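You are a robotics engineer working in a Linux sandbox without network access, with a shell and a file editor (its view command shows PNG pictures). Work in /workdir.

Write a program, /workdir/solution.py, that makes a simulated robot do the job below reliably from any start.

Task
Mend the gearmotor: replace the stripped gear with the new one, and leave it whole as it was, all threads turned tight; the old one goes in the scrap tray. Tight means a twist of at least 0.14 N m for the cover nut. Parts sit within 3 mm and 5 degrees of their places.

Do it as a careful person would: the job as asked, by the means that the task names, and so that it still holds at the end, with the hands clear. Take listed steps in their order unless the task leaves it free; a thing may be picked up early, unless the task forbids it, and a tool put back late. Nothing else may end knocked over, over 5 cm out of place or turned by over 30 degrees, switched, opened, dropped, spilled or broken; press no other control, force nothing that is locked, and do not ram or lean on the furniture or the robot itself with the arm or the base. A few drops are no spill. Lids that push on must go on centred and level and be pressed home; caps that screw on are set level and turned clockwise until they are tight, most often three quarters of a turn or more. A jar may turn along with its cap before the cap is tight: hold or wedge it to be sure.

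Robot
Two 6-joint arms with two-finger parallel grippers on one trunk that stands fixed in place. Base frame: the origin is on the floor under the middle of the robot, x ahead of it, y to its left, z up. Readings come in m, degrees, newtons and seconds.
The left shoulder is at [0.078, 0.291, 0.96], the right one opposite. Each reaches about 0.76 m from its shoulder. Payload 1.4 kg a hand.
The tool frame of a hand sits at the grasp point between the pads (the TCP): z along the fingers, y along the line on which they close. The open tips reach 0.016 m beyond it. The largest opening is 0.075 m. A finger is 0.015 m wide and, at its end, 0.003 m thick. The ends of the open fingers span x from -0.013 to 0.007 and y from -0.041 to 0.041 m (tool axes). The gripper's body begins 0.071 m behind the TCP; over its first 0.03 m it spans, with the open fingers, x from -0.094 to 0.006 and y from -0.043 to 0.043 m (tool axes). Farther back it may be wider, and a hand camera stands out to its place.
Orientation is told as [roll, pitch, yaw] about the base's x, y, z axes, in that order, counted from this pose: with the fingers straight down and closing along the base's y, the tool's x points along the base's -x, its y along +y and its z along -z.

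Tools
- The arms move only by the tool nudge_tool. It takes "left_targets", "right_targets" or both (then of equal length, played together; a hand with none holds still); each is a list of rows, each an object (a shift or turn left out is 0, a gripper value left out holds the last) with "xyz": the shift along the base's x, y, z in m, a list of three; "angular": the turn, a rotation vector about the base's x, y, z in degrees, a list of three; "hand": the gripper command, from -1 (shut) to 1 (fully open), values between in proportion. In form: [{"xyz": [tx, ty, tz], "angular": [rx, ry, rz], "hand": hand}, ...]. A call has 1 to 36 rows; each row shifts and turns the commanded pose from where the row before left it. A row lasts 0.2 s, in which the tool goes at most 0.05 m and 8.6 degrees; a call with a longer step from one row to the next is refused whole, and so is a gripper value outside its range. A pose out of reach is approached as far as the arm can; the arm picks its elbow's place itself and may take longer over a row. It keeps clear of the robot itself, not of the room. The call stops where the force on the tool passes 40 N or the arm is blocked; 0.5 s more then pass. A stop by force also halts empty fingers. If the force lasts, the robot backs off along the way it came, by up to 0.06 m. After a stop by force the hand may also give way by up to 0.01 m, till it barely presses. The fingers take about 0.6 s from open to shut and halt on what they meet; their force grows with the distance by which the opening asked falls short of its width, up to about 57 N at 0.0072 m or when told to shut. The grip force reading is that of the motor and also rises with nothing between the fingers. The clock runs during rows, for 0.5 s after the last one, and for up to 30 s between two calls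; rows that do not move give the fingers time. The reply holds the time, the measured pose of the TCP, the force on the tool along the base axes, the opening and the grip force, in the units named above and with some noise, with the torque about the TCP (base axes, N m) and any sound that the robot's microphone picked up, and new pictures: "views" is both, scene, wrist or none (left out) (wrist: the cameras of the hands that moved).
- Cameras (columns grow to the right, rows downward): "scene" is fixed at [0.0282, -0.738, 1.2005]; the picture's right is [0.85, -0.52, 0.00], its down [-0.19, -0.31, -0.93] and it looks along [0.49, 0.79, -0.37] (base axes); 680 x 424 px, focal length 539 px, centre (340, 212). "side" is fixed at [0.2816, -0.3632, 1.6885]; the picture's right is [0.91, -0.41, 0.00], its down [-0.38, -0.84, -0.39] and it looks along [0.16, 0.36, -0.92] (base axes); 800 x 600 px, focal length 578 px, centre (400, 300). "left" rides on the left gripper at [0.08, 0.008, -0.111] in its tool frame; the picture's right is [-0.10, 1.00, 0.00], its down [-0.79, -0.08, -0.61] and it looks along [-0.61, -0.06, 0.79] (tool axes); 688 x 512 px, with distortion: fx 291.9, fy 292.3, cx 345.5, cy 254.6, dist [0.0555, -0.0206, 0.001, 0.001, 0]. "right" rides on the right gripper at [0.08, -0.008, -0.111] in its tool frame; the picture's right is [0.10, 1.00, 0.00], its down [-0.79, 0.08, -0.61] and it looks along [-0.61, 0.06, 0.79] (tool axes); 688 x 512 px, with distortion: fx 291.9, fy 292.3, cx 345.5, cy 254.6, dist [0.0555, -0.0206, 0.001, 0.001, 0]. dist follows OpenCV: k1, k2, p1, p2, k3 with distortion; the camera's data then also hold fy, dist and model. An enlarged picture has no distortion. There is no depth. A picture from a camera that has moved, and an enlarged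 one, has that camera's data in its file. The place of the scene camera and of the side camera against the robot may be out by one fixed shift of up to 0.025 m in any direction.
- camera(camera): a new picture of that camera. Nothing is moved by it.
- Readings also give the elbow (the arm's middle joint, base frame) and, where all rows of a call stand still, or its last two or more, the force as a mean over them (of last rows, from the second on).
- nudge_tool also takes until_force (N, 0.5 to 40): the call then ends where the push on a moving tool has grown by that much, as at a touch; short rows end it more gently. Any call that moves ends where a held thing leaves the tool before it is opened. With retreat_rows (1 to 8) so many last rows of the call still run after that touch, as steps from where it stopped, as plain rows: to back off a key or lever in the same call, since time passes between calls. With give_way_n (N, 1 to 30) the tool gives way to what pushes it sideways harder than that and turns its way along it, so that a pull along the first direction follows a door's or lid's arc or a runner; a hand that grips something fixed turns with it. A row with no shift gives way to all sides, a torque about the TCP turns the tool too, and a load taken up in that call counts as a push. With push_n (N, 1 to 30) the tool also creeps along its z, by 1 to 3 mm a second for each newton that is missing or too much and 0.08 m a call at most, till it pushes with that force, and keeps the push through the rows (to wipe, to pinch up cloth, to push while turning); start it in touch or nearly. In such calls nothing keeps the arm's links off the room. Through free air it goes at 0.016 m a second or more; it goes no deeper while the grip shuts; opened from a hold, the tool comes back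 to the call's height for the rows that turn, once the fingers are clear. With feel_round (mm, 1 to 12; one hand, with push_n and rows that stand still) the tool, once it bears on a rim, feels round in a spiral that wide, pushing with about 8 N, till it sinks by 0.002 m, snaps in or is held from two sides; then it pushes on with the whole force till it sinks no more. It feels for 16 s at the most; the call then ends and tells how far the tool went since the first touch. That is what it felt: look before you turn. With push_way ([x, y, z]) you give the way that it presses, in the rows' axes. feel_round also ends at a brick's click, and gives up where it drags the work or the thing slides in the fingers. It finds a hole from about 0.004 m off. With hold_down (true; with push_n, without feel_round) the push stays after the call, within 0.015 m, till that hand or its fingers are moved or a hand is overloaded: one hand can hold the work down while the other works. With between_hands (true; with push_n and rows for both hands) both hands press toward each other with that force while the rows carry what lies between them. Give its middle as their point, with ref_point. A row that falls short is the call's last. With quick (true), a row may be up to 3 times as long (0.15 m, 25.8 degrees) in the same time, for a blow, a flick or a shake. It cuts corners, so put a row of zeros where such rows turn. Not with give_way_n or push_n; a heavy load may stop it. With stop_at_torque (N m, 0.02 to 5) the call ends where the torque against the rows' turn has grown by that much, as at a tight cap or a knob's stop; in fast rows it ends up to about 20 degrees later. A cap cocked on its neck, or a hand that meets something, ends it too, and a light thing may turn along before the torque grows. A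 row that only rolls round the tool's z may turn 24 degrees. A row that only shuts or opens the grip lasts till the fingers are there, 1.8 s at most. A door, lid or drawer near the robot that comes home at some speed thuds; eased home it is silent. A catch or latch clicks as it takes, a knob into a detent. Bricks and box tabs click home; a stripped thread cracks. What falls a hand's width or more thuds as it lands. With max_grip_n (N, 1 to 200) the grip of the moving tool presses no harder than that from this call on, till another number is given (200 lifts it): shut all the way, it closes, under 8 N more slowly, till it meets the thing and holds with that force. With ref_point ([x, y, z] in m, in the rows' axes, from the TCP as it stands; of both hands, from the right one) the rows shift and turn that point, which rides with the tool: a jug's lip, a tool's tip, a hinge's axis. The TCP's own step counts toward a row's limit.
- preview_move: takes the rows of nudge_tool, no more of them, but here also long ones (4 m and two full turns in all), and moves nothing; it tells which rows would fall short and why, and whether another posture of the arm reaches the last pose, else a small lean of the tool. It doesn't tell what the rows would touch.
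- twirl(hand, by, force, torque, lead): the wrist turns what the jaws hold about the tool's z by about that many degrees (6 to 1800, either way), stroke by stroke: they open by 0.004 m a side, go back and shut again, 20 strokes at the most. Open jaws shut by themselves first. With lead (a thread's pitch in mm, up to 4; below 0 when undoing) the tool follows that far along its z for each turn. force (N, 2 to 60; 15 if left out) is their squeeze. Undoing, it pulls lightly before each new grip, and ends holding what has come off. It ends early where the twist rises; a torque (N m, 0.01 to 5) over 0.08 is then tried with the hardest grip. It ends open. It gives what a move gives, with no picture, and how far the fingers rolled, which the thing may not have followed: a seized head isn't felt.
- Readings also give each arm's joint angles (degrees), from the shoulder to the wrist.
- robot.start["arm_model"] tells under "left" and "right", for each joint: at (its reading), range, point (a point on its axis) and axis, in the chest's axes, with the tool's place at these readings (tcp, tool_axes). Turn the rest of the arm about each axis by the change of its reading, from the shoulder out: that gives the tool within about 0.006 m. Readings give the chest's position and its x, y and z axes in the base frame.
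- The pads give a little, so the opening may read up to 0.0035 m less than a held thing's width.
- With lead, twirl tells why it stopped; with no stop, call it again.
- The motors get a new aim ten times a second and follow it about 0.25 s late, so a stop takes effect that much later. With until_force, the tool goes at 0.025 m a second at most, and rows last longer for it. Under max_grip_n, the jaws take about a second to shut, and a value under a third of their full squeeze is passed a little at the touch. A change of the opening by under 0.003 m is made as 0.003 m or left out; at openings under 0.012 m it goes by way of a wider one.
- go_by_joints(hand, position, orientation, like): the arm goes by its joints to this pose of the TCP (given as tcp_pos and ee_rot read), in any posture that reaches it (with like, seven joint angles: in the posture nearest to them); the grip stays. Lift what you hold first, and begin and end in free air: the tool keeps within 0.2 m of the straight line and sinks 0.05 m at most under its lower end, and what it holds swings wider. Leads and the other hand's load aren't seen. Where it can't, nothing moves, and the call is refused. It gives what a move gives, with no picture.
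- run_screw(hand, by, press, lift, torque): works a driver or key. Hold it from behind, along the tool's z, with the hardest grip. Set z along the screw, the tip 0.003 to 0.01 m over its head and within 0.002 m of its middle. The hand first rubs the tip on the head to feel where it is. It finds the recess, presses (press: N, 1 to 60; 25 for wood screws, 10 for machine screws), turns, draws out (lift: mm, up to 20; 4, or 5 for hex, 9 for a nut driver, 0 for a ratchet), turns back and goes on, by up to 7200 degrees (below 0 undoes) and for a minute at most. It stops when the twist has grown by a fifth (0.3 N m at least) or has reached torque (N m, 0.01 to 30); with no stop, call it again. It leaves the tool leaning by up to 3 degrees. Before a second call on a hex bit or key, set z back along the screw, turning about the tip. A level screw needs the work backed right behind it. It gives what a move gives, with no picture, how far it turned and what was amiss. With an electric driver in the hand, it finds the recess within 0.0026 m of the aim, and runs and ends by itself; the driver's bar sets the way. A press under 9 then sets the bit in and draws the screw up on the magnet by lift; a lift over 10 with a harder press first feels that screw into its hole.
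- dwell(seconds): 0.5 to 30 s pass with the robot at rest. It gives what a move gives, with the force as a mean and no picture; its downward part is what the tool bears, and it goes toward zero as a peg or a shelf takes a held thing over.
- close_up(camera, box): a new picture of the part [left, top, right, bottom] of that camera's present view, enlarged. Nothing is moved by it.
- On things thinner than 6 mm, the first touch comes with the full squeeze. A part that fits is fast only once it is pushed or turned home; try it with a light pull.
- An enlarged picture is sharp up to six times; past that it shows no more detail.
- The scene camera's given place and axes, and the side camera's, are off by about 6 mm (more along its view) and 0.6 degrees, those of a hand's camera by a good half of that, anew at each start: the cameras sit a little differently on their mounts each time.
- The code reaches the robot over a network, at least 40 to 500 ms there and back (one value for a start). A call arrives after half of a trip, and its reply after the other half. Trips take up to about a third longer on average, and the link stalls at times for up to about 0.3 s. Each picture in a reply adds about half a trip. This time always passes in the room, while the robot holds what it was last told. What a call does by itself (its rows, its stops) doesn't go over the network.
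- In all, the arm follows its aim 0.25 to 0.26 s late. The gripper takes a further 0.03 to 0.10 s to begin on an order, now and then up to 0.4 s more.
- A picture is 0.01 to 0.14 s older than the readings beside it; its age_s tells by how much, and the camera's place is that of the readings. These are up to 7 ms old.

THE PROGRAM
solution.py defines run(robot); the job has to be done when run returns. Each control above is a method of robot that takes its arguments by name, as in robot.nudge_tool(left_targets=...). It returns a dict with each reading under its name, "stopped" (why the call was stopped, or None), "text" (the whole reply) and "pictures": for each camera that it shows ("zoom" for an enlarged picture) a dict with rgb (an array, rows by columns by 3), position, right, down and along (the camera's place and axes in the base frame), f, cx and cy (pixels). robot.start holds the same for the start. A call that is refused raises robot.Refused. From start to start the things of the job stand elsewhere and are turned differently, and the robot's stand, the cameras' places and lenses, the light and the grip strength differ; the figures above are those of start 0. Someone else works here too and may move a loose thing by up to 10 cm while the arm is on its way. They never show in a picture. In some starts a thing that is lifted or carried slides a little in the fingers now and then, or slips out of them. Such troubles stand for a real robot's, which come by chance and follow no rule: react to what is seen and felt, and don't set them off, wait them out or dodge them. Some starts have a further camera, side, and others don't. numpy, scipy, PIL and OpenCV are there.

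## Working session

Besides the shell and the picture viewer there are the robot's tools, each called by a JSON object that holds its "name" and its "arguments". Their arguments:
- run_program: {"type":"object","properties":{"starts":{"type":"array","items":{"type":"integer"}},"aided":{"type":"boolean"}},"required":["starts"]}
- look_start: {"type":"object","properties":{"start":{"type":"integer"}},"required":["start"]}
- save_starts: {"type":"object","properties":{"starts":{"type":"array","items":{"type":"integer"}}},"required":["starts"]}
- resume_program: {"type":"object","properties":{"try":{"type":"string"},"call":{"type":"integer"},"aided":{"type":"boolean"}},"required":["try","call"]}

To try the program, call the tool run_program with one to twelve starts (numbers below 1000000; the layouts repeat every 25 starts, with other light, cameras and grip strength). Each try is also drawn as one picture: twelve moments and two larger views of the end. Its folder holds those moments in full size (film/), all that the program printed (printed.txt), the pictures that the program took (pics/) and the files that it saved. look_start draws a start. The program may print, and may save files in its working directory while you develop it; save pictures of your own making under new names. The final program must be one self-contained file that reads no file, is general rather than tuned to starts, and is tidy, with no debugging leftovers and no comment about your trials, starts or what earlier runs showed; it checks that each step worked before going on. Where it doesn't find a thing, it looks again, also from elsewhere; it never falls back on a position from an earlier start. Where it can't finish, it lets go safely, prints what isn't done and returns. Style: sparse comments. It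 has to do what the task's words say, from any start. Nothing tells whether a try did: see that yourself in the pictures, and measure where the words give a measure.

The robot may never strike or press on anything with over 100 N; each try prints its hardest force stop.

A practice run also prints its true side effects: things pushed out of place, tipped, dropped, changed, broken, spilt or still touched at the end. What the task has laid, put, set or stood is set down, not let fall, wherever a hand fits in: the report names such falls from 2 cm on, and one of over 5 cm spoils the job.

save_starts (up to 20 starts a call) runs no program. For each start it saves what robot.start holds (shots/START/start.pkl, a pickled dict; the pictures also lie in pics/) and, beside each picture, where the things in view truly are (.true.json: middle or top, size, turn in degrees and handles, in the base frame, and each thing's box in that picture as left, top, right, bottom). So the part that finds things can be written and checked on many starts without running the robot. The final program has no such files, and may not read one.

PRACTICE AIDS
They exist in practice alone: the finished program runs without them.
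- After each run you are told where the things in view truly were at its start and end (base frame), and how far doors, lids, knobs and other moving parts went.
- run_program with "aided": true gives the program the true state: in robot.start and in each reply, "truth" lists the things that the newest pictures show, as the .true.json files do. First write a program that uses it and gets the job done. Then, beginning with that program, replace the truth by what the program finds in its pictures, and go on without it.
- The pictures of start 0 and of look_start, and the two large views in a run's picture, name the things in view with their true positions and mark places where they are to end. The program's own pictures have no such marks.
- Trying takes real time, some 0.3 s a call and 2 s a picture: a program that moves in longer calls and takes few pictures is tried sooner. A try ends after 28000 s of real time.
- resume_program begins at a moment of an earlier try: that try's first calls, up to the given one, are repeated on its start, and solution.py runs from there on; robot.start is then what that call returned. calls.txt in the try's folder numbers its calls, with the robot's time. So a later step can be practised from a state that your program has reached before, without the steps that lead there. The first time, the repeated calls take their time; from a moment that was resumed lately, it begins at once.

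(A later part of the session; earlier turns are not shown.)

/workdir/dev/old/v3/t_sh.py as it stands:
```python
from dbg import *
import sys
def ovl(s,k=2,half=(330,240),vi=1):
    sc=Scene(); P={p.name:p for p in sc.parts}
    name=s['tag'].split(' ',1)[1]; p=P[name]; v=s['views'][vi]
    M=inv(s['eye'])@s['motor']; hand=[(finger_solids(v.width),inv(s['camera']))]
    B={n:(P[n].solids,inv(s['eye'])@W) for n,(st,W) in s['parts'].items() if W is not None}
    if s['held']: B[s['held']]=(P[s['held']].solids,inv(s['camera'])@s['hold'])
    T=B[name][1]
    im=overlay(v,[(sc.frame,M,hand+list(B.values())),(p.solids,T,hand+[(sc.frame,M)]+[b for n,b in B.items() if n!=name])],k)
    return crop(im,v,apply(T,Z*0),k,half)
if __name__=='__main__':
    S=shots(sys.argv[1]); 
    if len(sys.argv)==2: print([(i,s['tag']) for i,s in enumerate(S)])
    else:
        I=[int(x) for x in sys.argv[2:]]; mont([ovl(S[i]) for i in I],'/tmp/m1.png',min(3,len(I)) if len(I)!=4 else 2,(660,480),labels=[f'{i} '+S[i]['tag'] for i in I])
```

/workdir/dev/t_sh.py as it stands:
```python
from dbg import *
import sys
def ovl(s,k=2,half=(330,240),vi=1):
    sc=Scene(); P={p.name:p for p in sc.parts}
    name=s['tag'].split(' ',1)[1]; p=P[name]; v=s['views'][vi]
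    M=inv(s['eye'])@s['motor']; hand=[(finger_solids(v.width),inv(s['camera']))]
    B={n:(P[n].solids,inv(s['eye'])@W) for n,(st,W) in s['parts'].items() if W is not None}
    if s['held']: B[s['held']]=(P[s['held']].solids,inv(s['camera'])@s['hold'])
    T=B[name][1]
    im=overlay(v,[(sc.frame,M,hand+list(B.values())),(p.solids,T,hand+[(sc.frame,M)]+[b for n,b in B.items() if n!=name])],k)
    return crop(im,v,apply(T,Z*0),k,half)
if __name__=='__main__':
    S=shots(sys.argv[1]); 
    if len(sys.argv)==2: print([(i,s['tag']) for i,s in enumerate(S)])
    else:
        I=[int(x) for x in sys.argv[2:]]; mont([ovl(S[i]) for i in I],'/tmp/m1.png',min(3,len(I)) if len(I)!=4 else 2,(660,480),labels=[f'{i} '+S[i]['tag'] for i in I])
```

```bash
cd /workdir; cat > dev/lg.sh <<'EOF'
#!/bin/bash
# usage: lg.sh run from to [all]
f=/workdir/runs/$1/printed.txt
sed -n "/^STEP $2 /,/^STEP $3 /p" $f | grep -v 'sight .* met 0\.[0-3]' | { if [ "$4" = all ]; then cat; else grep -v '^   \(fix\|shot\|choose\|bare\)'; fi; } | grep -v ' rise [0-9.]* \(False \)\?\[' | sed 's/ T \[\([^]]*\)\]/ T[\1]/; s/  */ /g; s/"[a-z]* joints allow[^"]*", //' | cut -c1-${W:-200} | grep -v '^\.\.\.'
EOF
bash dev/lg.sh 027_start0 8 9 all | head -70
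```

```text
STEP 8 call 238 real 1463
== refit new gear at 506.6
 choose new gear l0:1.33 l10:0.95 l20:1.65 l30:1.51 l40:1.47 r40:1.04
 choose new gear l0:1.33 l10:0.95 l20:1.90 l30:1.85 l40:1.80 r0:2.00 r10:1.95 r20:1.90 r30:1.85 r40:1.80
 choose new gear l0:1.65 l10:1.70 l20:1.65 l30:1.51 l40:1.47 r40:1.04
Trouble: there is no free place for the new gear.
 fix right True 0.85 maha 0.8 dtool [-0.65 -0.19 1.3 ] [ 0.07 0.02 -0.1 ] [35. 39. 55. 55. 87. 6.]
 shot 17 search new gear
 fix right True 0.87 maha 2.0 dtool [-0.47 1.03 -0.48] [ 0.01 -0.01 0.04] [32. 39. 57. 53. 90. 40.]
 shot 18 search new gear
 fix right True 0.88 maha 1.9 dtool [-0.21 1.1 1.56] [ 0.19 -0.21 0.07] [21. 46. 49. 71. 89. 5.]
 shot 19 search new gear
 fix right True 0.86 maha 4.7 dtool [ 1.07 -3.01 -0.06] [-0.51 -0.19 -0.22] [52. 37. 65. 65. 89. 6.]
 shot 20 search new gear
 fix right True 0.84 maha 0.6 dtool [-0.41 0.32 0.34] [0.07 0.05 0.11] [31. 16. 96. 55. 89. 7.]
 shot 21 search new gear
 sight new gear met 0.87 colour 0.85 d [-4.68 -3.69 14.75 0. 0.11 0. ]
 sight new gear met 0.88 colour 0.85 d [-4.8 -7.77 15.12 0.02 0.24 0. ]
 found new gear [ 178.62 -141.87 15.12] tilt 0.2
 choose new gear l0:1.26 l10:1.35 l20:1.65 l30:1.51 l40:1.47 r40:1.04
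 choose new gear l0:1.26 l10:1.35 l20:1.90 l30:1.85 l40:1.80 r0:2.00 r10:1.95 r20:1.90 r30:1.85 r40:1.80
 choose new gear l0:1.65 l10:1.70 l20:1.65 l30:1.51 l40:1.47 r40:1.04
 fix right True 0.84 maha 2.9 dtool [-1.1 0.25 0.7 ] [ 0.22 0.18 -0.12] [31. 28. 91. 55. 90. 32.]
 shot 22 over new gear
 sight new gear met 0.88 colour 0.86 d [-1.85 3.52 -0.79 0.01 0.56 0. ]
 fix right True 0.69 maha 5.3 dtool [2.71 0.09 0.67] [ 0.11 -0.38 -0.44] [32. 37. 99. 39. 90. 33.]
 shot 23 over new gear
 sight new gear met 0.86 colour 0.84 d [ 1.8 1.09 -3.69 -0.13 -0.16 -0. ]
 575.8 r at new gear [ 174.59 -142.02 17.91] w 23.5 F [ 0.4 0.7 -0.5] T[ 0.02 -0.01 -0.07] 
 577.3 r gripped [ 174.9 -142.06 17.86] w 0.0 F [-0.5 0.9 0.6] T[0.01 0.01 0. ] 
Trouble: the fingers missed the new gear.
 fix right True 0.85 maha 0.8 dtool [-0.16 -0.65 0.5 ] [-0.11 -0. -0.09] [36. 37. 59. 54. 88. 5.]
 shot 24 search new gear
 fix right True 0.87 maha 3.2 dtool [-0.96 1.59 -1.03] [0.01 0.07 0.26] [32. 40. 56. 53. 90. 39.]
 shot 25 search new gear
 fix right True 0.88 maha 1.9 dtool [-0.22 0.88 1.5 ] [ 0.18 -0.17 0.06] [20. 47. 47. 72. 89. 5.]
 shot 26 search new gear
 fix right True 0.87 maha 2.5 dtool [ 0.93 -1.62 -0.34] [-0.37 -0.17 -0.08] [52. 37. 65. 65. 89. 6.]
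 shot 27 search new gear
 fix right True 0.84 maha 0.4 dtool [-0.1 -0.19 0.19] [-0.05 -0. 0.05] [31. 16. 95. 55. 89. 6.]
 shot 28 search new gear
 sight new gear met 0.88 colour 0.85 d [-4.32 -3.8 14.58 0.03 0.15 0. ]
 found new gear [ 178.67 -141.39 14.58] tilt 0.2
 choose new gear l0:1.26 l10:1.34 l20:1.65 l30:1.51 l40:1.47 r40:1.04
 choose new gear l0:1.26 l10:1.34 l20:1.90 l30:1.85 l40:1.80 r0:2.00 r10:1.95 r20:1.90 r30:1.85 r40:1.80
 choose new gear l0:1.65 l10:1.70 l20:1.65 l30:1.51 l40:1.47 r40:1.04
 fix right True 0.84 maha 5.6 dtool [-0.89 0.42 1.08] [ 0.34 0.21 -0.37] [31. 28. 92. 55. 90. 33.]
 shot 29 over new gear
 sight new gear met 0.86 colour 0.89 d [-2.87 3.97 -0.11 0.01 0.6 -0. ]
 fix right True 0.69 maha 2.3 dtool [ 1.92 -0.03 0.45] [-0. -0.3 -0.24] [ 32. 37. 100. 38. 89. 33.]
 shot 30 over new gear
 sight new gear met 0.84 colour 0.87 d [ 1.95 0.86 -3.97 -0.08 -0.04 -0. ]
 619.6 r at new gear [ 174.18 -142.32 15.46] w 22.9 F [ 0.5 0.1 -0.7] T[ 0.03 -0.03 0. ] 
 621.0 r gripped [ 174.09 -141.73 15.31] w 10.4 F [-1. -0.2 -1. ] T[ 0.03 0.04 -0.04] 
 fix right True 0.71 maha 1.0 dtool [-0.32 -0.65 0.25] [-0.13 0.06 0.02] [39. 32. 85. 58. 89. 40.]
 shot 31 hover new gear
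 bare 1.0 0 of 160
 631.5 r down 5 [ 121.35 -159.76 8.8 ] w 10.4 F [-0.7 -0.5 6.8] T[-0.13 0.04 0.01] 
 choose new gear l0:1.65 l10:1.70 l20:1.65 l30:1.51 l40:1.47 r40:1.05
 fix left True 0.71 maha 1.1 dtool [-0.06 0.62 -1.12] [ 0.23 0.06 -0.19] [-49. 39. 72. 58. 97. -52.]
 shot 32 over new gear
 sight new gear met 0.86 colour 0.91 d [ 2.88 -1.85 10.4 -0.1 -0.34 -0. ]
 fix left True 0.78 maha 2.6 dtool [-0.05 0.39 -1.13] [ 0.19 -0.02 -0.2 ] [-49. 46. 83. 42. 97. -52.]
 shot 33 over new gear
 sight new gear met 0.89 colour 0.82 d [-1.08 0.73 -3.57 0.07 0.41 0. ]
 655.6 l at new gear [ 122.28 -158.07 13.42] w 23.5 F [-0.1 -0.8 -0.8] T[ 0.03 -0.02 -0.01] 
 657.0 l gripped [ 122.28 -157.98 13.42] w 10.1 F [ 0.3 -2.2 0.6] T[ 0.02 -0.01 -0.02] 
 fix left True 0.93 maha 3.9 dtool [ 0.36 0.14 -0.69] [-0.25 -0.22 -0.08] [-21. 49. 65. 55. 83. 36.]
 shot 34 held new gear
 sight new gear met 0.84 colour 0.8 d [ 0.58 0.59 -0.8 0.3 -0.38 -0. ]
```

```bash
cd /workdir; bash dev/lg.sh 027_start0 9 99 
```

```text
STEP 9 call 380 real 2317
== refit black gear at 790.7
 sight black gear met 0.89 colour 0.91 d [ 2.74 -0.48 0.36 0.17 0.34 0. ]
 sight black gear met 0.86 colour 0.91 d [-0.9 -1.65 0.2 -0.22 -0.13 0. ]
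 808.4 l at black gear [-161.28 -74.75 7.24] w 23.2 F [-2.7 0.5 0.4] T[ 0.03 -0.03 0. ] 
 809.8 l gripped [-161.8 -73.81 7.4 ] w 10.4 F [-0.6 0.7 0.5] T[ 0. -0.02 0.01] 
 sight black gear met 0.74 colour 0.96 d [-0.05 0.4 -0.81 0.5 0.11 0. ]
 821.8 l pushed -9.1 [-31.08 -0.98 65.92] w 10.4 F [ 1. -0.6 -0.1] T[-0.01 0.04 -0.01] 
 823.4 l waggle -1.0 by 0: -0.6 [-30.64 -0.39 59.37] w 10.4 F [-1.6 -0.1 3.1] T[0.04 0.04 0. ] 
 sight black gear met 0.8 colour 0.98 d [ 0.27 0.21 0.35 -0.1 -0.02 -0. ]
STEP 10 call 400 real 2428
== refit blue gear at 826.5
 sight blue gear met 0.83 colour 0.99 d [ 2.48 -1.7 -0.22 -0.15 0.77 -0. ]
Trouble: the blue gear is not where it was.
 sight blue gear met 0.79 colour 0.99 d [-1.65 0.74 2.24 0.24 0.64 0. ]
 found blue gear [-153.85 -134.82 2.24] tilt 0.7
 sight blue gear met 0.81 colour 0.99 d [1.82 0.14 0.55 0.13 0.27 0. ]
 sight blue gear met 0.83 colour 0.99 d [-1.16 0.12 0.68 -0.09 0.17 0. ]
 862.7 l at blue gear [-153.24 -134.56 7.59] w 23.5 F [ 1. 0.1 -0.2] T[ 0.04 0.05 -0.02] 
 864.2 l gripped [-153.15 -134.22 8.57] w 10.4 F [0.5 0.1 0.9] T[0.05 0.05 0. ] 
 sight blue gear met 0.84 colour 0.99 d [-0.13 -0.84 0.31 0.29 0.08 -0. ]
 876.6 l pushed -8.7 [-4.7 -0.87 73.34] w 10.4 F [-1.7 0.4 -1.1] T[-0.02 0.03 -0.01] 
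 878.2 l waggle -1.0 by 0: -0.2 [-3.66 -0.76 66.82] w 10.4 F [1.4 1.3 3.9] T[0.04 0. 0.02] 
 sight blue gear met 0.74 colour 0.99 d [-0.66 0.29 0.05 -1. -2.46 0. ]
STEP 11 call 433 real 2592
== refit gold gear at 881.3
 sight gold gear met 0.87 colour 0.93 d [-0.15 -2.53 1.08 0.04 0.08 0. ]
 sight gold gear met 0.91 colour 0.9 d [-1.2 0.42 -0.17 0.1 0.38 -0. ]
 896.9 l at gold gear [ -19.79 -156.81 8.74] w 23.2 F [-0.2 0.1 -0.9] T[0.04 0. 0. ] 
 898.4 l gripped [ -20.21 -156.34 8.61] w 11.9 F [-1. 0.3 0. ] T[ 0.02 -0.03 -0.02] 
 sight gold gear met 0.9 colour 0.82 d [ 0.26 -0.27 0.06 -0.32 0.11 0. ]
 909.6 l pushed -9.6 [22.47 -0.56 79.37] w 11.9 F [-1. 0.9 -0.2] T[-0.03 0. 0.02] 
 911.2 l waggle -1.0 by 0: -0.8 [23.05 -0.56 73.15] w 11.9 F [ 0.2 -0.2 3.7] T[0.03 0.05 0. ] 
 sight gold gear met 0.81 colour 0.89 d [ 0.03 0.17 -0.26 -0.11 -0.11 0. ]
STEP 12 call 452 real 2710
== refit output gear at 914.3
 sight output gear met 0.83 colour 0.94 d [ 0.5 -2.34 1.24 0.02 0.06 0. ]
 sight output gear met 0.82 colour 0.92 d [-0.97 -0.66 0.28 -0.06 0.3 0. ]
 928.2 l at output gear [ 52.83 -145.67 22.1 ] w 16.8 F [-1.2 1. -0.1] T[-0.03 0. 0.05] 
 929.6 l gripped [ 53.15 -145.85 22.49] w 4.6 F [ 0. -0.9 -0.3] T[-0.02 -0.02 0.04] 
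 sight output gear met 0.77 colour 0.92 d [-0.29 0.57 -0.57 0.29 0.03 -0. ]
 940.8 l pushed -7.6 [50.92 -0.29 82.41] w 4.6 F [-0.4 -0.4 -0.6] T[ 0.03 0.01 -0.02] 
 942.2 l waggle -1.0 by 0: -1.5 [50.68 0.42 79.5 ] w 4.6 F [-0.1 -0.5 2.9] T[0.01 0.04 0.02] 
 sight output gear met 0.8 colour 0.93 d [-0.12 0.51 -0.16 -0.21 0.02 -0. ]
STEP 13 call 471 real 2794
== refit cover at 945.3
 sight cover met 0.92 colour 1.0 d [ 1.29 1.07 0.69 -0.15 0.16 0.06]
 sight cover met 0.86 colour 1.0 d [ 1.19 1.54 -4.55 0.38 -0.09 -0.29]
 960.0 l at cover [ -5.23 -81.76 5.08] w 19.7 F [-1.8 0.1 1.3] T[-0.02 0. 0. ] 
 961.4 l gripped [ -5.36 -82.34 5.9 ] w 7.0 F [-1.1 0.3 -0.4] T[-0.04 -0.01 0.01] 
 sight cover met 0.97 colour 1.0 d [-0.02 -0.33 0.11 -0.01 0.01 -0.08]
 971.6 l pushed -12.1 [ -0.24 -2.69 105. ] w 7.0 F [ 0.1 -0.5 -1.3] T[-0.03 -0.01 0.01] 
 973.1 l waggle 9.7 by 0: 10.5 [ 0.28 -1.77 103.48] w 7.0 F [ 2.1 -0.7 5.1] T[ 0.03 0.04 -0.02] 
 978.5 l waggle 9.7 by 1: 1.8 [ 1.18 -0.88 94.5 ] w 7.0 F [ 0.7 -0.6 -0.8] T[-0.03 0.02 0.02] 
 980.0 l waggle -1.0 by 0: -2.6 [ 1.05 -0.58 90.1 ] w 7.0 F [ 0.5 -0.5 2.3] T[0.02 0.02 0.01] 
 sight cover met 0.9 colour 1.0 d [-0.32 -0.22 0.34 0.1 0.1 0.08]
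STEP 14 call 492 real 2899
== fasten first nut at 983.0
 sight first nut met 0.88 colour 0.93 d [ 2.94 0.77 -0.77 0.09 -0.03 0. ]
 sight first nut met 0.9 colour 0.82 d [ 0.72 -0.22 0.31 -0.14 -0.15 0. ]
 997.1 l at first nut [-174.06 -13.74 5.27] w 31.0 F [ 1.9 0. -0.7] T[ 0. 0.04 -0.01] 
 998.5 l gripped [-174.05 -13.87 5.08] w 18.3 F [0.9 0.3 0.2] T[0.01 0. 0.02] 
 stroke left 10 -130 95
 sight first nut met 0.79 colour 0.9 d [-0.91 -0.15 -0.14 -1.01 2.02 0. ]
 1015.8 l pushed 0 [-98.84 -0.68 102.83] w 18.3 F [ 2.4 -0.8 0.4] T[ 0.03 -0.05 0.02] 
 1019.9 l turned [-96.46 -2.18 101.89] w 18.3 F [-0.9 -1. -0.1] T[0.25 0.31 0.04] 
 1021.3 l pulled, short by 15.0 [-96.61 -3.75 103.33] w 18.3 F [-4.9 0.5 -7.7] T[-0.06 -0.15 0.01] 
 follow: ['time: 1104.6', 'stops so far: 1', 'stopped in row 13 (left hand): the torque grew by the amount asked; the commanded pose is now the measured one'] q [-15.81 42.85 71.03 53.8 82.08 34.56] c
 1104.6 l rise 0.30 True [-94.33 -0.28 105.87] w 18.3 F [1.7 0.7 0.4] T[-0.19 0.06 -0.15] 
 1115.7 l nip 8 idle 0.00 twist 0.08 [-95.43 1.99 103.99] w 18.6 F [ 1.1 -1.5 0.6] T[0.22 0.09 0.08] 
 1117.3 l nip 3 idle 0.00 twist 0.13 [-96.14 1.77 103.85] w 18.3 F [-1.5 -0.6 -0.3] T[ 0.02 -0.05 0.13] 
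 1119.0 l nip -2 idle 0.00 twist 0.19 [-95.43 1.85 103.95] w 18.3 F [ 1.6 -1.1 0.2] T[-0.07 -0.02 0.19] 
 1120.6 l nip -7 idle 0.00 twist 0.20 [-94.66 1.16 103.79] w 18.3 F [-0.8 0. -0.2] T[-0.14 0.03 0.2 ] 
 1122.3 l nip -12 idle 0.00 twist 0.29 [-95.46 1.23 103.82] w 18.3 F [-1.2 -1.3 -0.5] T[0.12 0. 0.29] 
 sight first nut met 0.91 colour 0.95 d [ 0.04 0.12 -0. -0.07 0.01 0. ]
STEP 15 call 545 real 3437
== fasten second nut at 1125.5
 sight second nut met 0.86 colour 0.83 d [ 2.91 0.95 0.85 -0.55 -0.16 0. ]
 sight second nut met 0.93 colour 0.61 d [-0.19 0.99 -0.4 0.18 -0.17 -0. ]
 1143.8 r at second nut [171.23 2.35 6.63] w 31.3 F [-0.6 -0.6 0.5] T[ 0.01 -0.01 -0.03] 
 1145.3 r gripped [170.96 2.17 7.17] w 18.3 F [-0.8 -0.8 -0.1] T[ 0.01 -0.01 0.04] 
 stroke right 30 -38 107
 sight second nut met 0.93 colour 0.91 d [-1.36 0.59 0.75 0.22 1.4 0. ]
 1162.4 r pushed 0 [ 95.44 0.99 108.91] w 18.3 F [0.3 0.3 4.1] T[-0.04 0.02 0.02] 
 1165.4 r turned [ 96.56 6.46 105.06] w 18.3 F [-0.8 -1.4 -0.3] T[-0.01 -0.01 0. ] 
 1166.9 r pulled, short by 1.0 [ 98.2 1.66 117.43] w 18.3 F [-2.9 -3.5 -0.5] T[-0.01 -0.05 0.03] 
 sight second nut met 0.95 colour 0.9 d [-0.73 -0.04 0.24 0.02 0.88 -0. ]
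 1178.4 r pushed 2.5 [ 94.18 0.58 103.42] w 18.3 F [0.4 0.2 1.5] T[ 0.01 -0.01 -0.03] 
 1181.5 r turned [ 97.07 4.96 103.24] w 18.3 F [-1.2 -2.4 -1.1] T[ 0.03 -0.03 0. ] 
 1182.9 r pulled, short by -0.5 [ 97.3 0.33 118.96] w 18.3 F [-0.8 -1.6 -0.7] T[ 0. -0.02 0.04] 
 sight second nut met 0.94 colour 0.86 d [-0.48 -0.03 0.08 -0.14 1.6 -0. ]
 1197.1 r pushed 3 [ 92.71 2.77 103.71] w 18.3 F [2.1 0.9 0.5] T[-0.01 0.01 0.05] 
 1200.2 r turned [ 97.21 4.41 102.83] w 18.3 F [-3.3 -4.2 -0.1] T[0.02 0.01 0.01] 
 1201.6 r pulled, short by 1.1 [ 97.43 -0.44 117.37] w 18.3 F [-0.5 -0.8 0.6] T[ 0.02 -0.03 -0.02] 
 sight second nut met 0.93 colour 0.83 d [ 0.67 0.04 -0.4 -0.12 -1.03 -0. ]
 1220.7 r pushed 4 [ 93.86 2.03 106.4 ] w 18.3 F [ 0.8 -0.1 1.2] T[-0.04 0.01 -0.01] 
 1223.7 r turned [ 94.26 3.54 102.86] w 18.3 F [-1.6 -2. 0.3] T[ 0.04 -0.04 -0.03] 
 1225.1 r pulled, short by 1.5 [ 97.08 0.94 116.94] w 18.3 F [-2.9 -3.8 -0.9] T[-0.01 -0.02 0. ] 
Trouble: the second nut would not take its thread.
 1235.8 r down 5 [ 88.09 -71.66 -0.2 ] w 18.3 F [0.3 0.2 1.7] T[-0.04 0.02 0.03] 
 sight second nut met 0.88 colour 0.83 d [ 3.79 1.37 -1.01 -0.28 0.11 0. ]
 sight second nut met 0.94 colour 0.62 d [-2.35 0.34 1.32 -0.11 -0.58 0. ]
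 1253.2 r at second nut [ 87.41 -70.35 7.67] w 31.3 F [-0.6 -0.4 0.7] T[-0.02 0.04 0.04] 
 1254.7 r gripped [ 87.89 -71.02 7.23] w 18.3 F [-1.1 -0.5 -0.7] T[ 0.05 -0.02 0.02] 
 stroke right 30 -38 107
 sight second nut met 0.95 colour 0.9 d [-1.65 -1.55 0.49 -0.11 1.92 -0. ]
 1271.5 r pushed 0 [ 98.82 0.32 105.84] w 18.3 F [-1.8 -1.1 1.1] T[ 0. -0.01 -0.03] 
 1274.5 r turned [100.66 -1.02 103.35] w 18.3 F [-1.3 -2.6 -0.9] T[-0.17 0.18 0.08] 
 1276.0 r pulled, short by 13.8 [101.23 -0.57 104.67] w 18.3 F [-0.9 -2.7 -4.5] T[ 0.04 -0.12 0.03] 
 follow: ['time: 1335.5', 'stops so far: 1', 'stopped in row 7 (right hand): the torque grew by the amount asked; the commanded pose is now the measured one'] q [37.02 41.86 77.11 29.97 71.58 33.85] c
 1335.5 r rise 1.90 True [100.28 3.41 103.03] w 18.6 F [1.1 0.8 2. ] T[ 0.26 -0.07 -0.08] 
 1346.6 r nip 60 idle 0.02 twist -0.00 [ 97.25 0.18 106.07] w 18.3 F [1.2 0.6 0. ] T[-0.01 0. 0.02] 
 1348.3 r nip 55 idle 0.02 twist 0.04 [ 97.42 0.27 106.26] w 18.3 F [2. 1.3 1.1] T[-0.1 -0.02 0.06] 
 1349.9 r nip 50 idle 0.02 twist 0.02 [ 97.57 0.28 106.12] w 18.3 F [1.6 0.3 0.3] T[0.12 0.05 0.04] 
 1351.6 r nip 45 idle 0.02 twist -0.00 [ 97.8 0.57 106.32] w 18.3 F [ 2.8 0.6 -1.6] T[0.13 0.02 0.02] 
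 follow: ['time: 1389.4', 'stops so far: 1', 'stopped in row 11 (right hand): the torque grew by the amount asked; the commanded pose is now the measured one'] q [36.96 41.52 77.75 29.12 72.23 32.07] 
 1389.4 r rise 0.61 True [ 99.78 3.29 103.24] w 18.6 F [1.6 0.2 2.9] T[ 0.28 -0.06 -0.05] 
 1400.5 r nip 60 idle -0.00 twist 0.05 [ 98.2 -0.11 104.4 ] w 18.3 F [0.4 1.2 1. ] T[-0.08 -0.13 0.05] 
 1402.2 r nip 55 idle -0.00 twist 0.04 [ 98.32 -0.13 104.71] w 18.3 F [ 1.3 0. -0.6] T[-0.11 -0.06 0.04] 
 1403.8 r nip 50 idle -0.00 twist 0.04 [ 98.21 0.11 104.35] w 18.3 F [ 0. 0.3 -0.7] T[ 0.06 -0.05 0.04] 
 1405.5 r nip 45 idle -0.00 twist 0.04 [ 98.29 -0.01 104.59] w 18.3 F [2. 0.4 0.1] T[0.04 0.01 0.04] 
 follow: ['time: 1410.5', 'stops so far: 1', 'stopped in row 7 (right hand): the torque grew by the amount asked; the commanded pose is now the measured one'] q [32.73 38.96 82.62 23.03 93.02 -4.38] c
 1410.5 r rise 0.61 True [ 99.05 1.44 102.82] w 18.6 F [-0.1 -1.1 0.4] T[ 0.24 0.01 -0.07] 
 1421.2 r nip 60 idle -0.01 twist 0.12 [ 99.07 -0.9 104.89] w 18.6 F [0.7 0.6 0.7] T[-0.03 -0.09 0.11] 
 1422.9 r nip 55 idle -0.01 twist 0.14 [ 99.27 -0.75 104.8 ] w 18.6 F [ 0.9 1. -1.1] T[-0.07 -0.05 0.13] 
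 1424.5 r nip 50 idle -0.01 twist 0.24 [ 99.18 -0.71 104.79] w 18.6 F [ 0.1 -0.9 1.4] T[-0.04 -0.09 0.23] 
 1426.2 r nip 45 idle -0.01 twist 0.25 [ 99.11 -0.78 104.76] w 18.6 F [0. 0.1 0.1] T[-0.07 0. 0.24] 
 sight second nut met 0.88 colour 0.89 d [ 0.07 -0.36 0.77 0.34 0.18 -0. ]
DONE
```

```bash
cd /workdir; bash dev/lg.sh 027_start0 8 9 all | sed -n '56,200p' | grep -v 'choose\|shot' | cut -c1-150 | head -70; python dev/t_sh.py 027_start0 22 23 33 34
```

```text
 bare 1.0 0 of 160
 631.5 r down 5 [ 121.35 -159.76 8.8 ] w 10.4 F [-0.7 -0.5 6.8] T[-0.13 0.04 0.01] 
 fix left True 0.71 maha 1.1 dtool [-0.06 0.62 -1.12] [ 0.23 0.06 -0.19] [-49. 39. 72. 58. 97. -52.]
 sight new gear met 0.86 colour 0.91 d [ 2.88 -1.85 10.4 -0.1 -0.34 -0. ]
 fix left True 0.78 maha 2.6 dtool [-0.05 0.39 -1.13] [ 0.19 -0.02 -0.2 ] [-49. 46. 83. 42. 97. -52.]
 sight new gear met 0.89 colour 0.82 d [-1.08 0.73 -3.57 0.07 0.41 0. ]
 655.6 l at new gear [ 122.28 -158.07 13.42] w 23.5 F [-0.1 -0.8 -0.8] T[ 0.03 -0.02 -0.01] 
 657.0 l gripped [ 122.28 -157.98 13.42] w 10.1 F [ 0.3 -2.2 0.6] T[ 0.02 -0.01 -0.02] 
 fix left True 0.93 maha 3.9 dtool [ 0.36 0.14 -0.69] [-0.25 -0.22 -0.08] [-21. 49. 65. 55. 83. 36.]
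 sight new gear met 0.84 colour 0.8 d [ 0.58 0.59 -0.8 0.3 -0.38 -0. ]
 669.7 l pushed 3.5 [-58.15 2.08 71.47] w 10.1 F [0.8 0.6 5. ] T[0. 0.05 0.01] 
 672.4 l pushed 1.5 [-57.84 0.33 69.52] w 10.1 F [-0.2 1.2 3.2] T[ 0.01 0.04 -0.05] 
 679.8 l spiral 1.6 [-57.3 2.75 69.57] w 10.1 F [ 0.7 -0.3 5.9] T[-0.02 0.05 -0.01] 
 fix left True 0.93 maha 0.5 dtool [-0.03 -0.18 -0.07] [ 0.02 -0.05 -0.02] [-21. 48. 66. 55. 83. 36.]
 sight new gear met 0.82 colour 0.8 d [-1.19 0.07 1.45 -0.09 0.11 0. ]
 685.8 l pushed 3.0 [-57.83 1.34 70.97] w 10.1 F [ 0.5 -1.1 6.4] T[0.06 0.04 0.02] 
 698.9 l spiral 3.1 [-56.77 4.16 71.07] w 10.1 F [ 2.3 -0.5 6.2] T[0.03 0.05 0.02] 
 fix left True 0.94 maha 0.7 dtool [-0.04 -0.01 0.15] [-0.03 -0.04 -0.06] [-21. 49. 66. 55. 83. 36.]
 sight new gear met 0.81 colour 0.8 d [-0.25 -0.1 0.35 -0.31 0.53 -0. ]
 704.8 l pushed 3.4 [-58.92 2.41 71.39] w 10.1 F [-0.1 -0.4 4.8] T[0.01 0.05 0.01] 
 717.9 l spiral 3.2 [-58.43 4.21 71.22] w 10.1 F [-0.6 -0.3 4. ] T[-0.03 0.01 0. ] 
 fix left True 0.94 maha 0.5 dtool [ 0.01 -0.03 -0.3 ] [ 0. -0.03 -0.03] [-21. 48. 67. 54. 83. 36.]
 sight new gear met 0.84 colour 0.79 d [ 0.19 -0. -0.17 -0.05 -0.12 -0. ]
 723.9 l pushed 2.9 [-58.5 1.7 70.91] w 10.1 F [0.8 0.3 5.2] T[-0.02 0.04 0.01] 
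 744.2 l spiral 2.8 [-56.49 5.49 70.76] w 10.1 F [0.9 0.5 5.7] T[ 0. 0.04 -0.04] 
Trouble: the new gear would not go onto its pin.
 fix left True 0.87 maha 3.6 dtool [-0.75 -0.55 2.51] [-0.13 -0.07 -0.04] [ 0. 38. 72. 57. 90. -2.]
 bare 1.0 0 of 160
 756.1 l down 5 [-220.13 -0.81 5.6 ] w 10.1 F [-3.9 0. 5.4] T[ 0.05 -0.04 -0.03] 
 fix left True 0.78 maha 1.3 dtool [ 0.58 -0.29 -0.69] [-0.09 -0.06 -0.05] [ 0. 40. 72. 55. 89. -2.]
 sight new gear met 0.9 colour 0.86 d [ 2.46 0.58 10.44 -0. -0.44 0. ]
 fix left True 0.82 maha 5.7 dtool [ 2.17 -1.02 -1.24] [-0.02 -0.26 -0.01] [ 0. 46. 83. 38. 90. -2.]
 sight new gear met 0.88 colour 0.86 d [ 0.22 -0.56 -4.05 0.08 0.18 0. ]
 769.4 l at new gear [-220.19 1.06 13.47] w 23.2 F [ 3.4 0.3 -1.4] T[ 0.01 -0.02 -0.01] 
 770.8 l gripped [-220.09 0.93 13.08] w 10.1 F [-0.4 -0.3 0.3] T[ 0.01 -0.02 0. ] 
 fix left True 0.93 maha 2.2 dtool [-0.12 0.97 -0.63] [ 0. -0.02 -0.09] [-21. 48. 66. 55. 83. 36.]
 sight new gear met 0.86 colour 0.92 d [-0.7 0.31 -1.08 0.12 -0.11 -0. ]
 783.1 l pushed 3.7 [-59.49 1.51 71.68] w 10.1 F [ 1.2 -1.1 4.8] T[-0.03 0.05 -0.06] 
 785.8 l pushed -6.8 [-58.26 -1.7 61.19] w 10.1 F [-0.6 0.6 -0.9] T[ 0.01 0.03 -0.03] 
 787.6 l waggle -1.0 by 0: 1.9 [-58.8 -2.14 54.91] w 10.1 F [-2.2 0.5 2.6] T[-0.04 -0.02 0. ] 
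 fix left True 0.93 maha 0.4 dtool [0.39 0.33 0.01] [ 0.01 -0.05 0.06] [-21. 48. 67. 55. 83. 36.]
 sight new gear met 0.74 colour 0.98 d [ 1.12 0.78 -1.31 0.25 1.09 -0. ]
STEP 9 call 380 real 2317
```

View /tmp/m1.png

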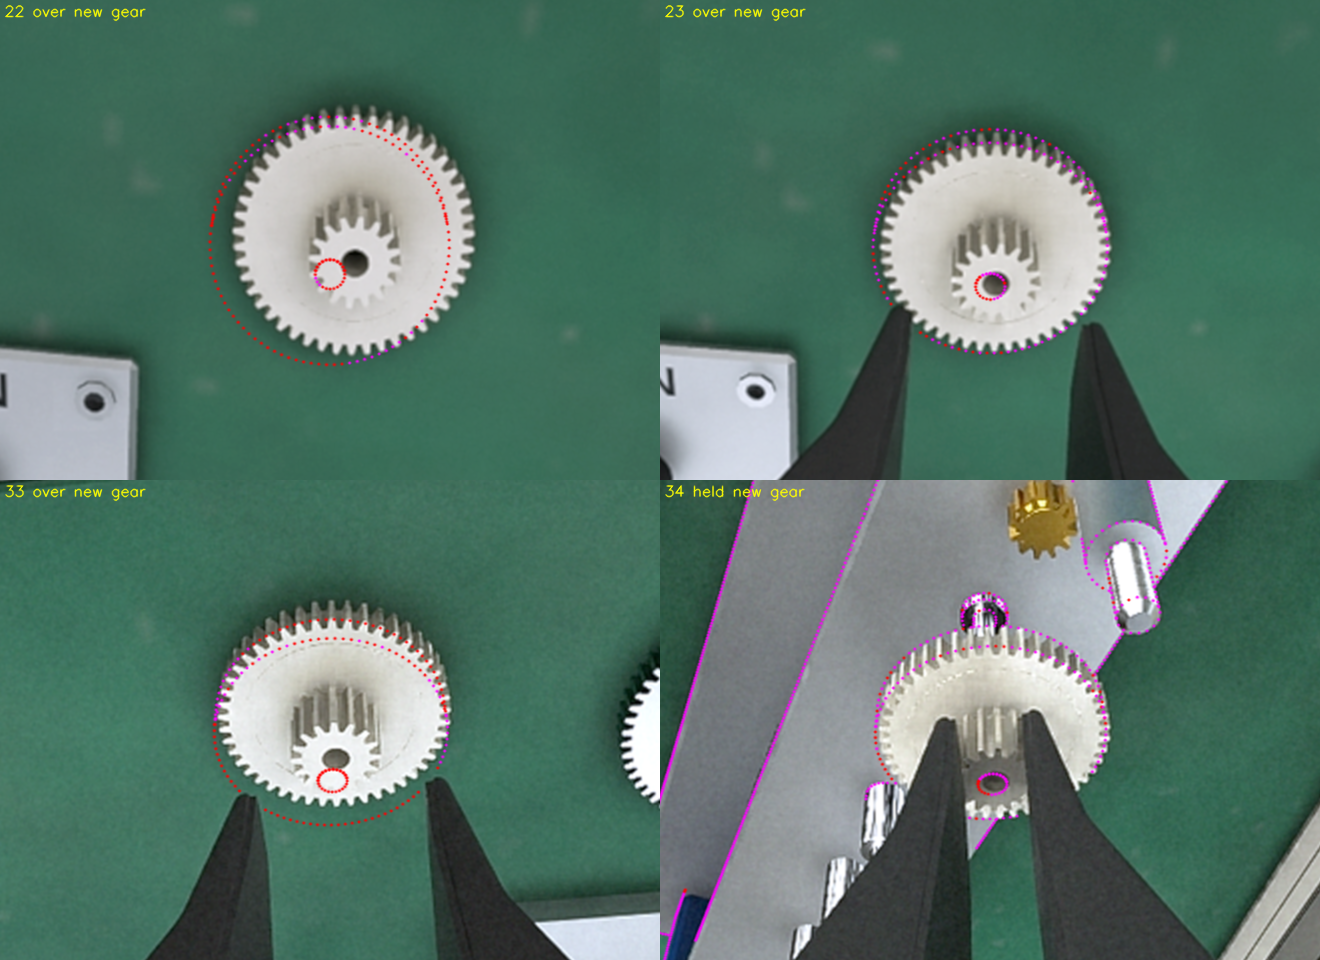

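```bash
cd /workdir; grep -n 'shot .* held' runs/027_start0/printed.txt | tail -7; grep -n 'shot .* held .* nut' runs/027_start23/printed.txt; bash dev/lg.sh 027_start0 15 99 all | grep -v 'choose\|nip' | cut -c1-150 | head -48
```

```text
445:   shot 66 held cover
470:   shot 70 held first nut
509:   shot 74 held second nut
515:   shot 75 held second nut
521:   shot 76 held second nut
527:   shot 77 held second nut
551:   shot 81 held second nut
426:   shot 63 held first nut
464:   shot 67 held second nut
STEP 15 call 545 real 3437
== fasten second nut at 1125.5
 fix right True 0.63 maha 7.9 dtool [-0.69 1. 1.32] [-0.19 -0.27 -0.14] [29. 31. 90. 26. 75. 27.]
 shot 72 over second nut
 sight second nut met 0.86 colour 0.83 d [ 2.91 0.95 0.85 -0.55 -0.16 0. ]
 fix right True 0.65 maha 13.5 dtool [ 2.13 -0.17 -0.79] [ 0.45 -0.38 0.14] [29. 42. 97. 8. 75. 26.]
 shot 73 over second nut
 sight second nut met 0.93 colour 0.61 d [-0.19 0.99 -0.4 0.18 -0.17 -0. ]
 1143.8 r at second nut [171.23 2.35 6.63] w 31.3 F [-0.6 -0.6 0.5] T[ 0.01 -0.01 -0.03] 
 1145.3 r gripped [170.96 2.17 7.17] w 18.3 F [-0.8 -0.8 -0.1] T[ 0.01 -0.01 0.04] 
 fix right True 0.85 maha 3.8 dtool [-1.76 -1.56 0.3 ] [-0.27 0.35 -0.11] [34. 37. 81. 27. 89. 2.]
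 fix right True 0.88 maha 5.7 dtool [-0.58 -1.68 -5.26] [-0.54 0.4 -0.03] [40. 58. 41. 69. 60. 79.]
 stroke right 30 -38 107
 fix right True 0.92 maha 4.5 dtool [ 1.97 -0.79 2.15] [ 0.34 -0.79 0.14] [ 28. 57. 43. 68. 119. -74.]
 shot 74 held second nut
 sight second nut met 0.93 colour 0.91 d [-1.36 0.59 0.75 0.22 1.4 0. ]
 1162.4 r pushed 0 [ 95.44 0.99 108.91] w 18.3 F [0.3 0.3 4.1] T[-0.04 0.02 0.02] 
 1165.4 r turned [ 96.56 6.46 105.06] w 18.3 F [-0.8 -1.4 -0.3] T[-0.01 -0.01 0. ] 
 1166.9 r pulled, short by 1.0 [ 98.2 1.66 117.43] w 18.3 F [-2.9 -3.5 -0.5] T[-0.01 -0.05 0.03] 
 fix right True 0.92 maha 3.3 dtool [-0.68 -1.16 -1.83] [-0.26 0.25 -0.07] [ 27. 57. 44. 67. 121. -75.]
 shot 75 held second nut
 sight second nut met 0.95 colour 0.9 d [-0.73 -0.04 0.24 0.02 0.88 -0. ]
 1178.4 r pushed 2.5 [ 94.18 0.58 103.42] w 18.3 F [0.4 0.2 1.5] T[ 0.01 -0.01 -0.03] 
 1181.5 r turned [ 97.07 4.96 103.24] w 18.3 F [-1.2 -2.4 -1.1] T[ 0.03 -0.03 0. ] 
 1182.9 r pulled, short by -0.5 [ 97.3 0.33 118.96] w 18.3 F [-0.8 -1.6 -0.7] T[ 0. -0.02 0.04] 
 fix right True 0.92 maha 0.3 dtool [ 0.03 -0.24 -0.18] [0.03 0.03 0.01] [ 27. 57. 44. 67. 122. -75.]
 shot 76 held second nut
 sight second nut met 0.94 colour 0.86 d [-0.48 -0.03 0.08 -0.14 1.6 -0. ]
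 1197.1 r pushed 3 [ 92.71 2.77 103.71] w 18.3 F [2.1 0.9 0.5] T[-0.01 0.01 0.05] 
 1200.2 r turned [ 97.21 4.41 102.83] w 18.3 F [-3.3 -4.2 -0.1] T[0.02 0.01 0.01] 
 1201.6 r pulled, short by 1.1 [ 97.43 -0.44 117.37] w 18.3 F [-0.5 -0.8 0.6] T[ 0.02 -0.03 -0.02] 
 fix right True 0.93 maha 0.4 dtool [ 0.2 0.03 -0.43] [-0.01 -0.02 0.06] [ 27. 57. 45. 66. 123. -75.]
 shot 77 held second nut
 sight second nut met 0.93 colour 0.83 d [ 0.67 0.04 -0.4 -0.12 -1.03 -0. ]
 1220.7 r pushed 4 [ 93.86 2.03 106.4 ] w 18.3 F [ 0.8 -0.1 1.2] T[-0.04 0.01 -0.01] 
 1223.7 r turned [ 94.26 3.54 102.86] w 18.3 F [-1.6 -2. 0.3] T[ 0.04 -0.04 -0.03] 
 1225.1 r pulled, short by 1.5 [ 97.08 0.94 116.94] w 18.3 F [-2.9 -3.8 -0.9] T[-0.01 -0.02 0. ] 
Trouble: the second nut would not take its thread.
 fix right True 0.85 maha 1.2 dtool [ 0.37 -0.59 -0.94] [ 0.03 0.05 -0.22] [45. 28. 94. 28. 67. 42.]
 shot 78 hover second nut
 bare 1.0 0 of 69
 1235.8 r down 5 [ 88.09 -71.66 -0.2 ] w 18.3 F [0.3 0.2 1.7] T[-0.04 0.02 0.03] 
 fix right True 0.85 maha 8.4 dtool [-0.16 1.79 -0.45] [ 0.15 -0.02 0.48] [44. 30. 91. 30. 70. 41.]
 shot 79 over second nut
 sight second nut met 0.88 colour 0.83 d [ 3.79 1.37 -1.01 -0.28 0.11 0. ]
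 fix right True 0.69 maha 15.6 dtool [ 0.91 -0.68 0.39] [ 0.05 -0.8 -0.48] [44. 40. 98. 13. 69. 41.]
 shot 80 over second nut
 sight second nut met 0.94 colour 0.62 d [-2.35 0.34 1.32 -0.11 -0.58 0. ]
```

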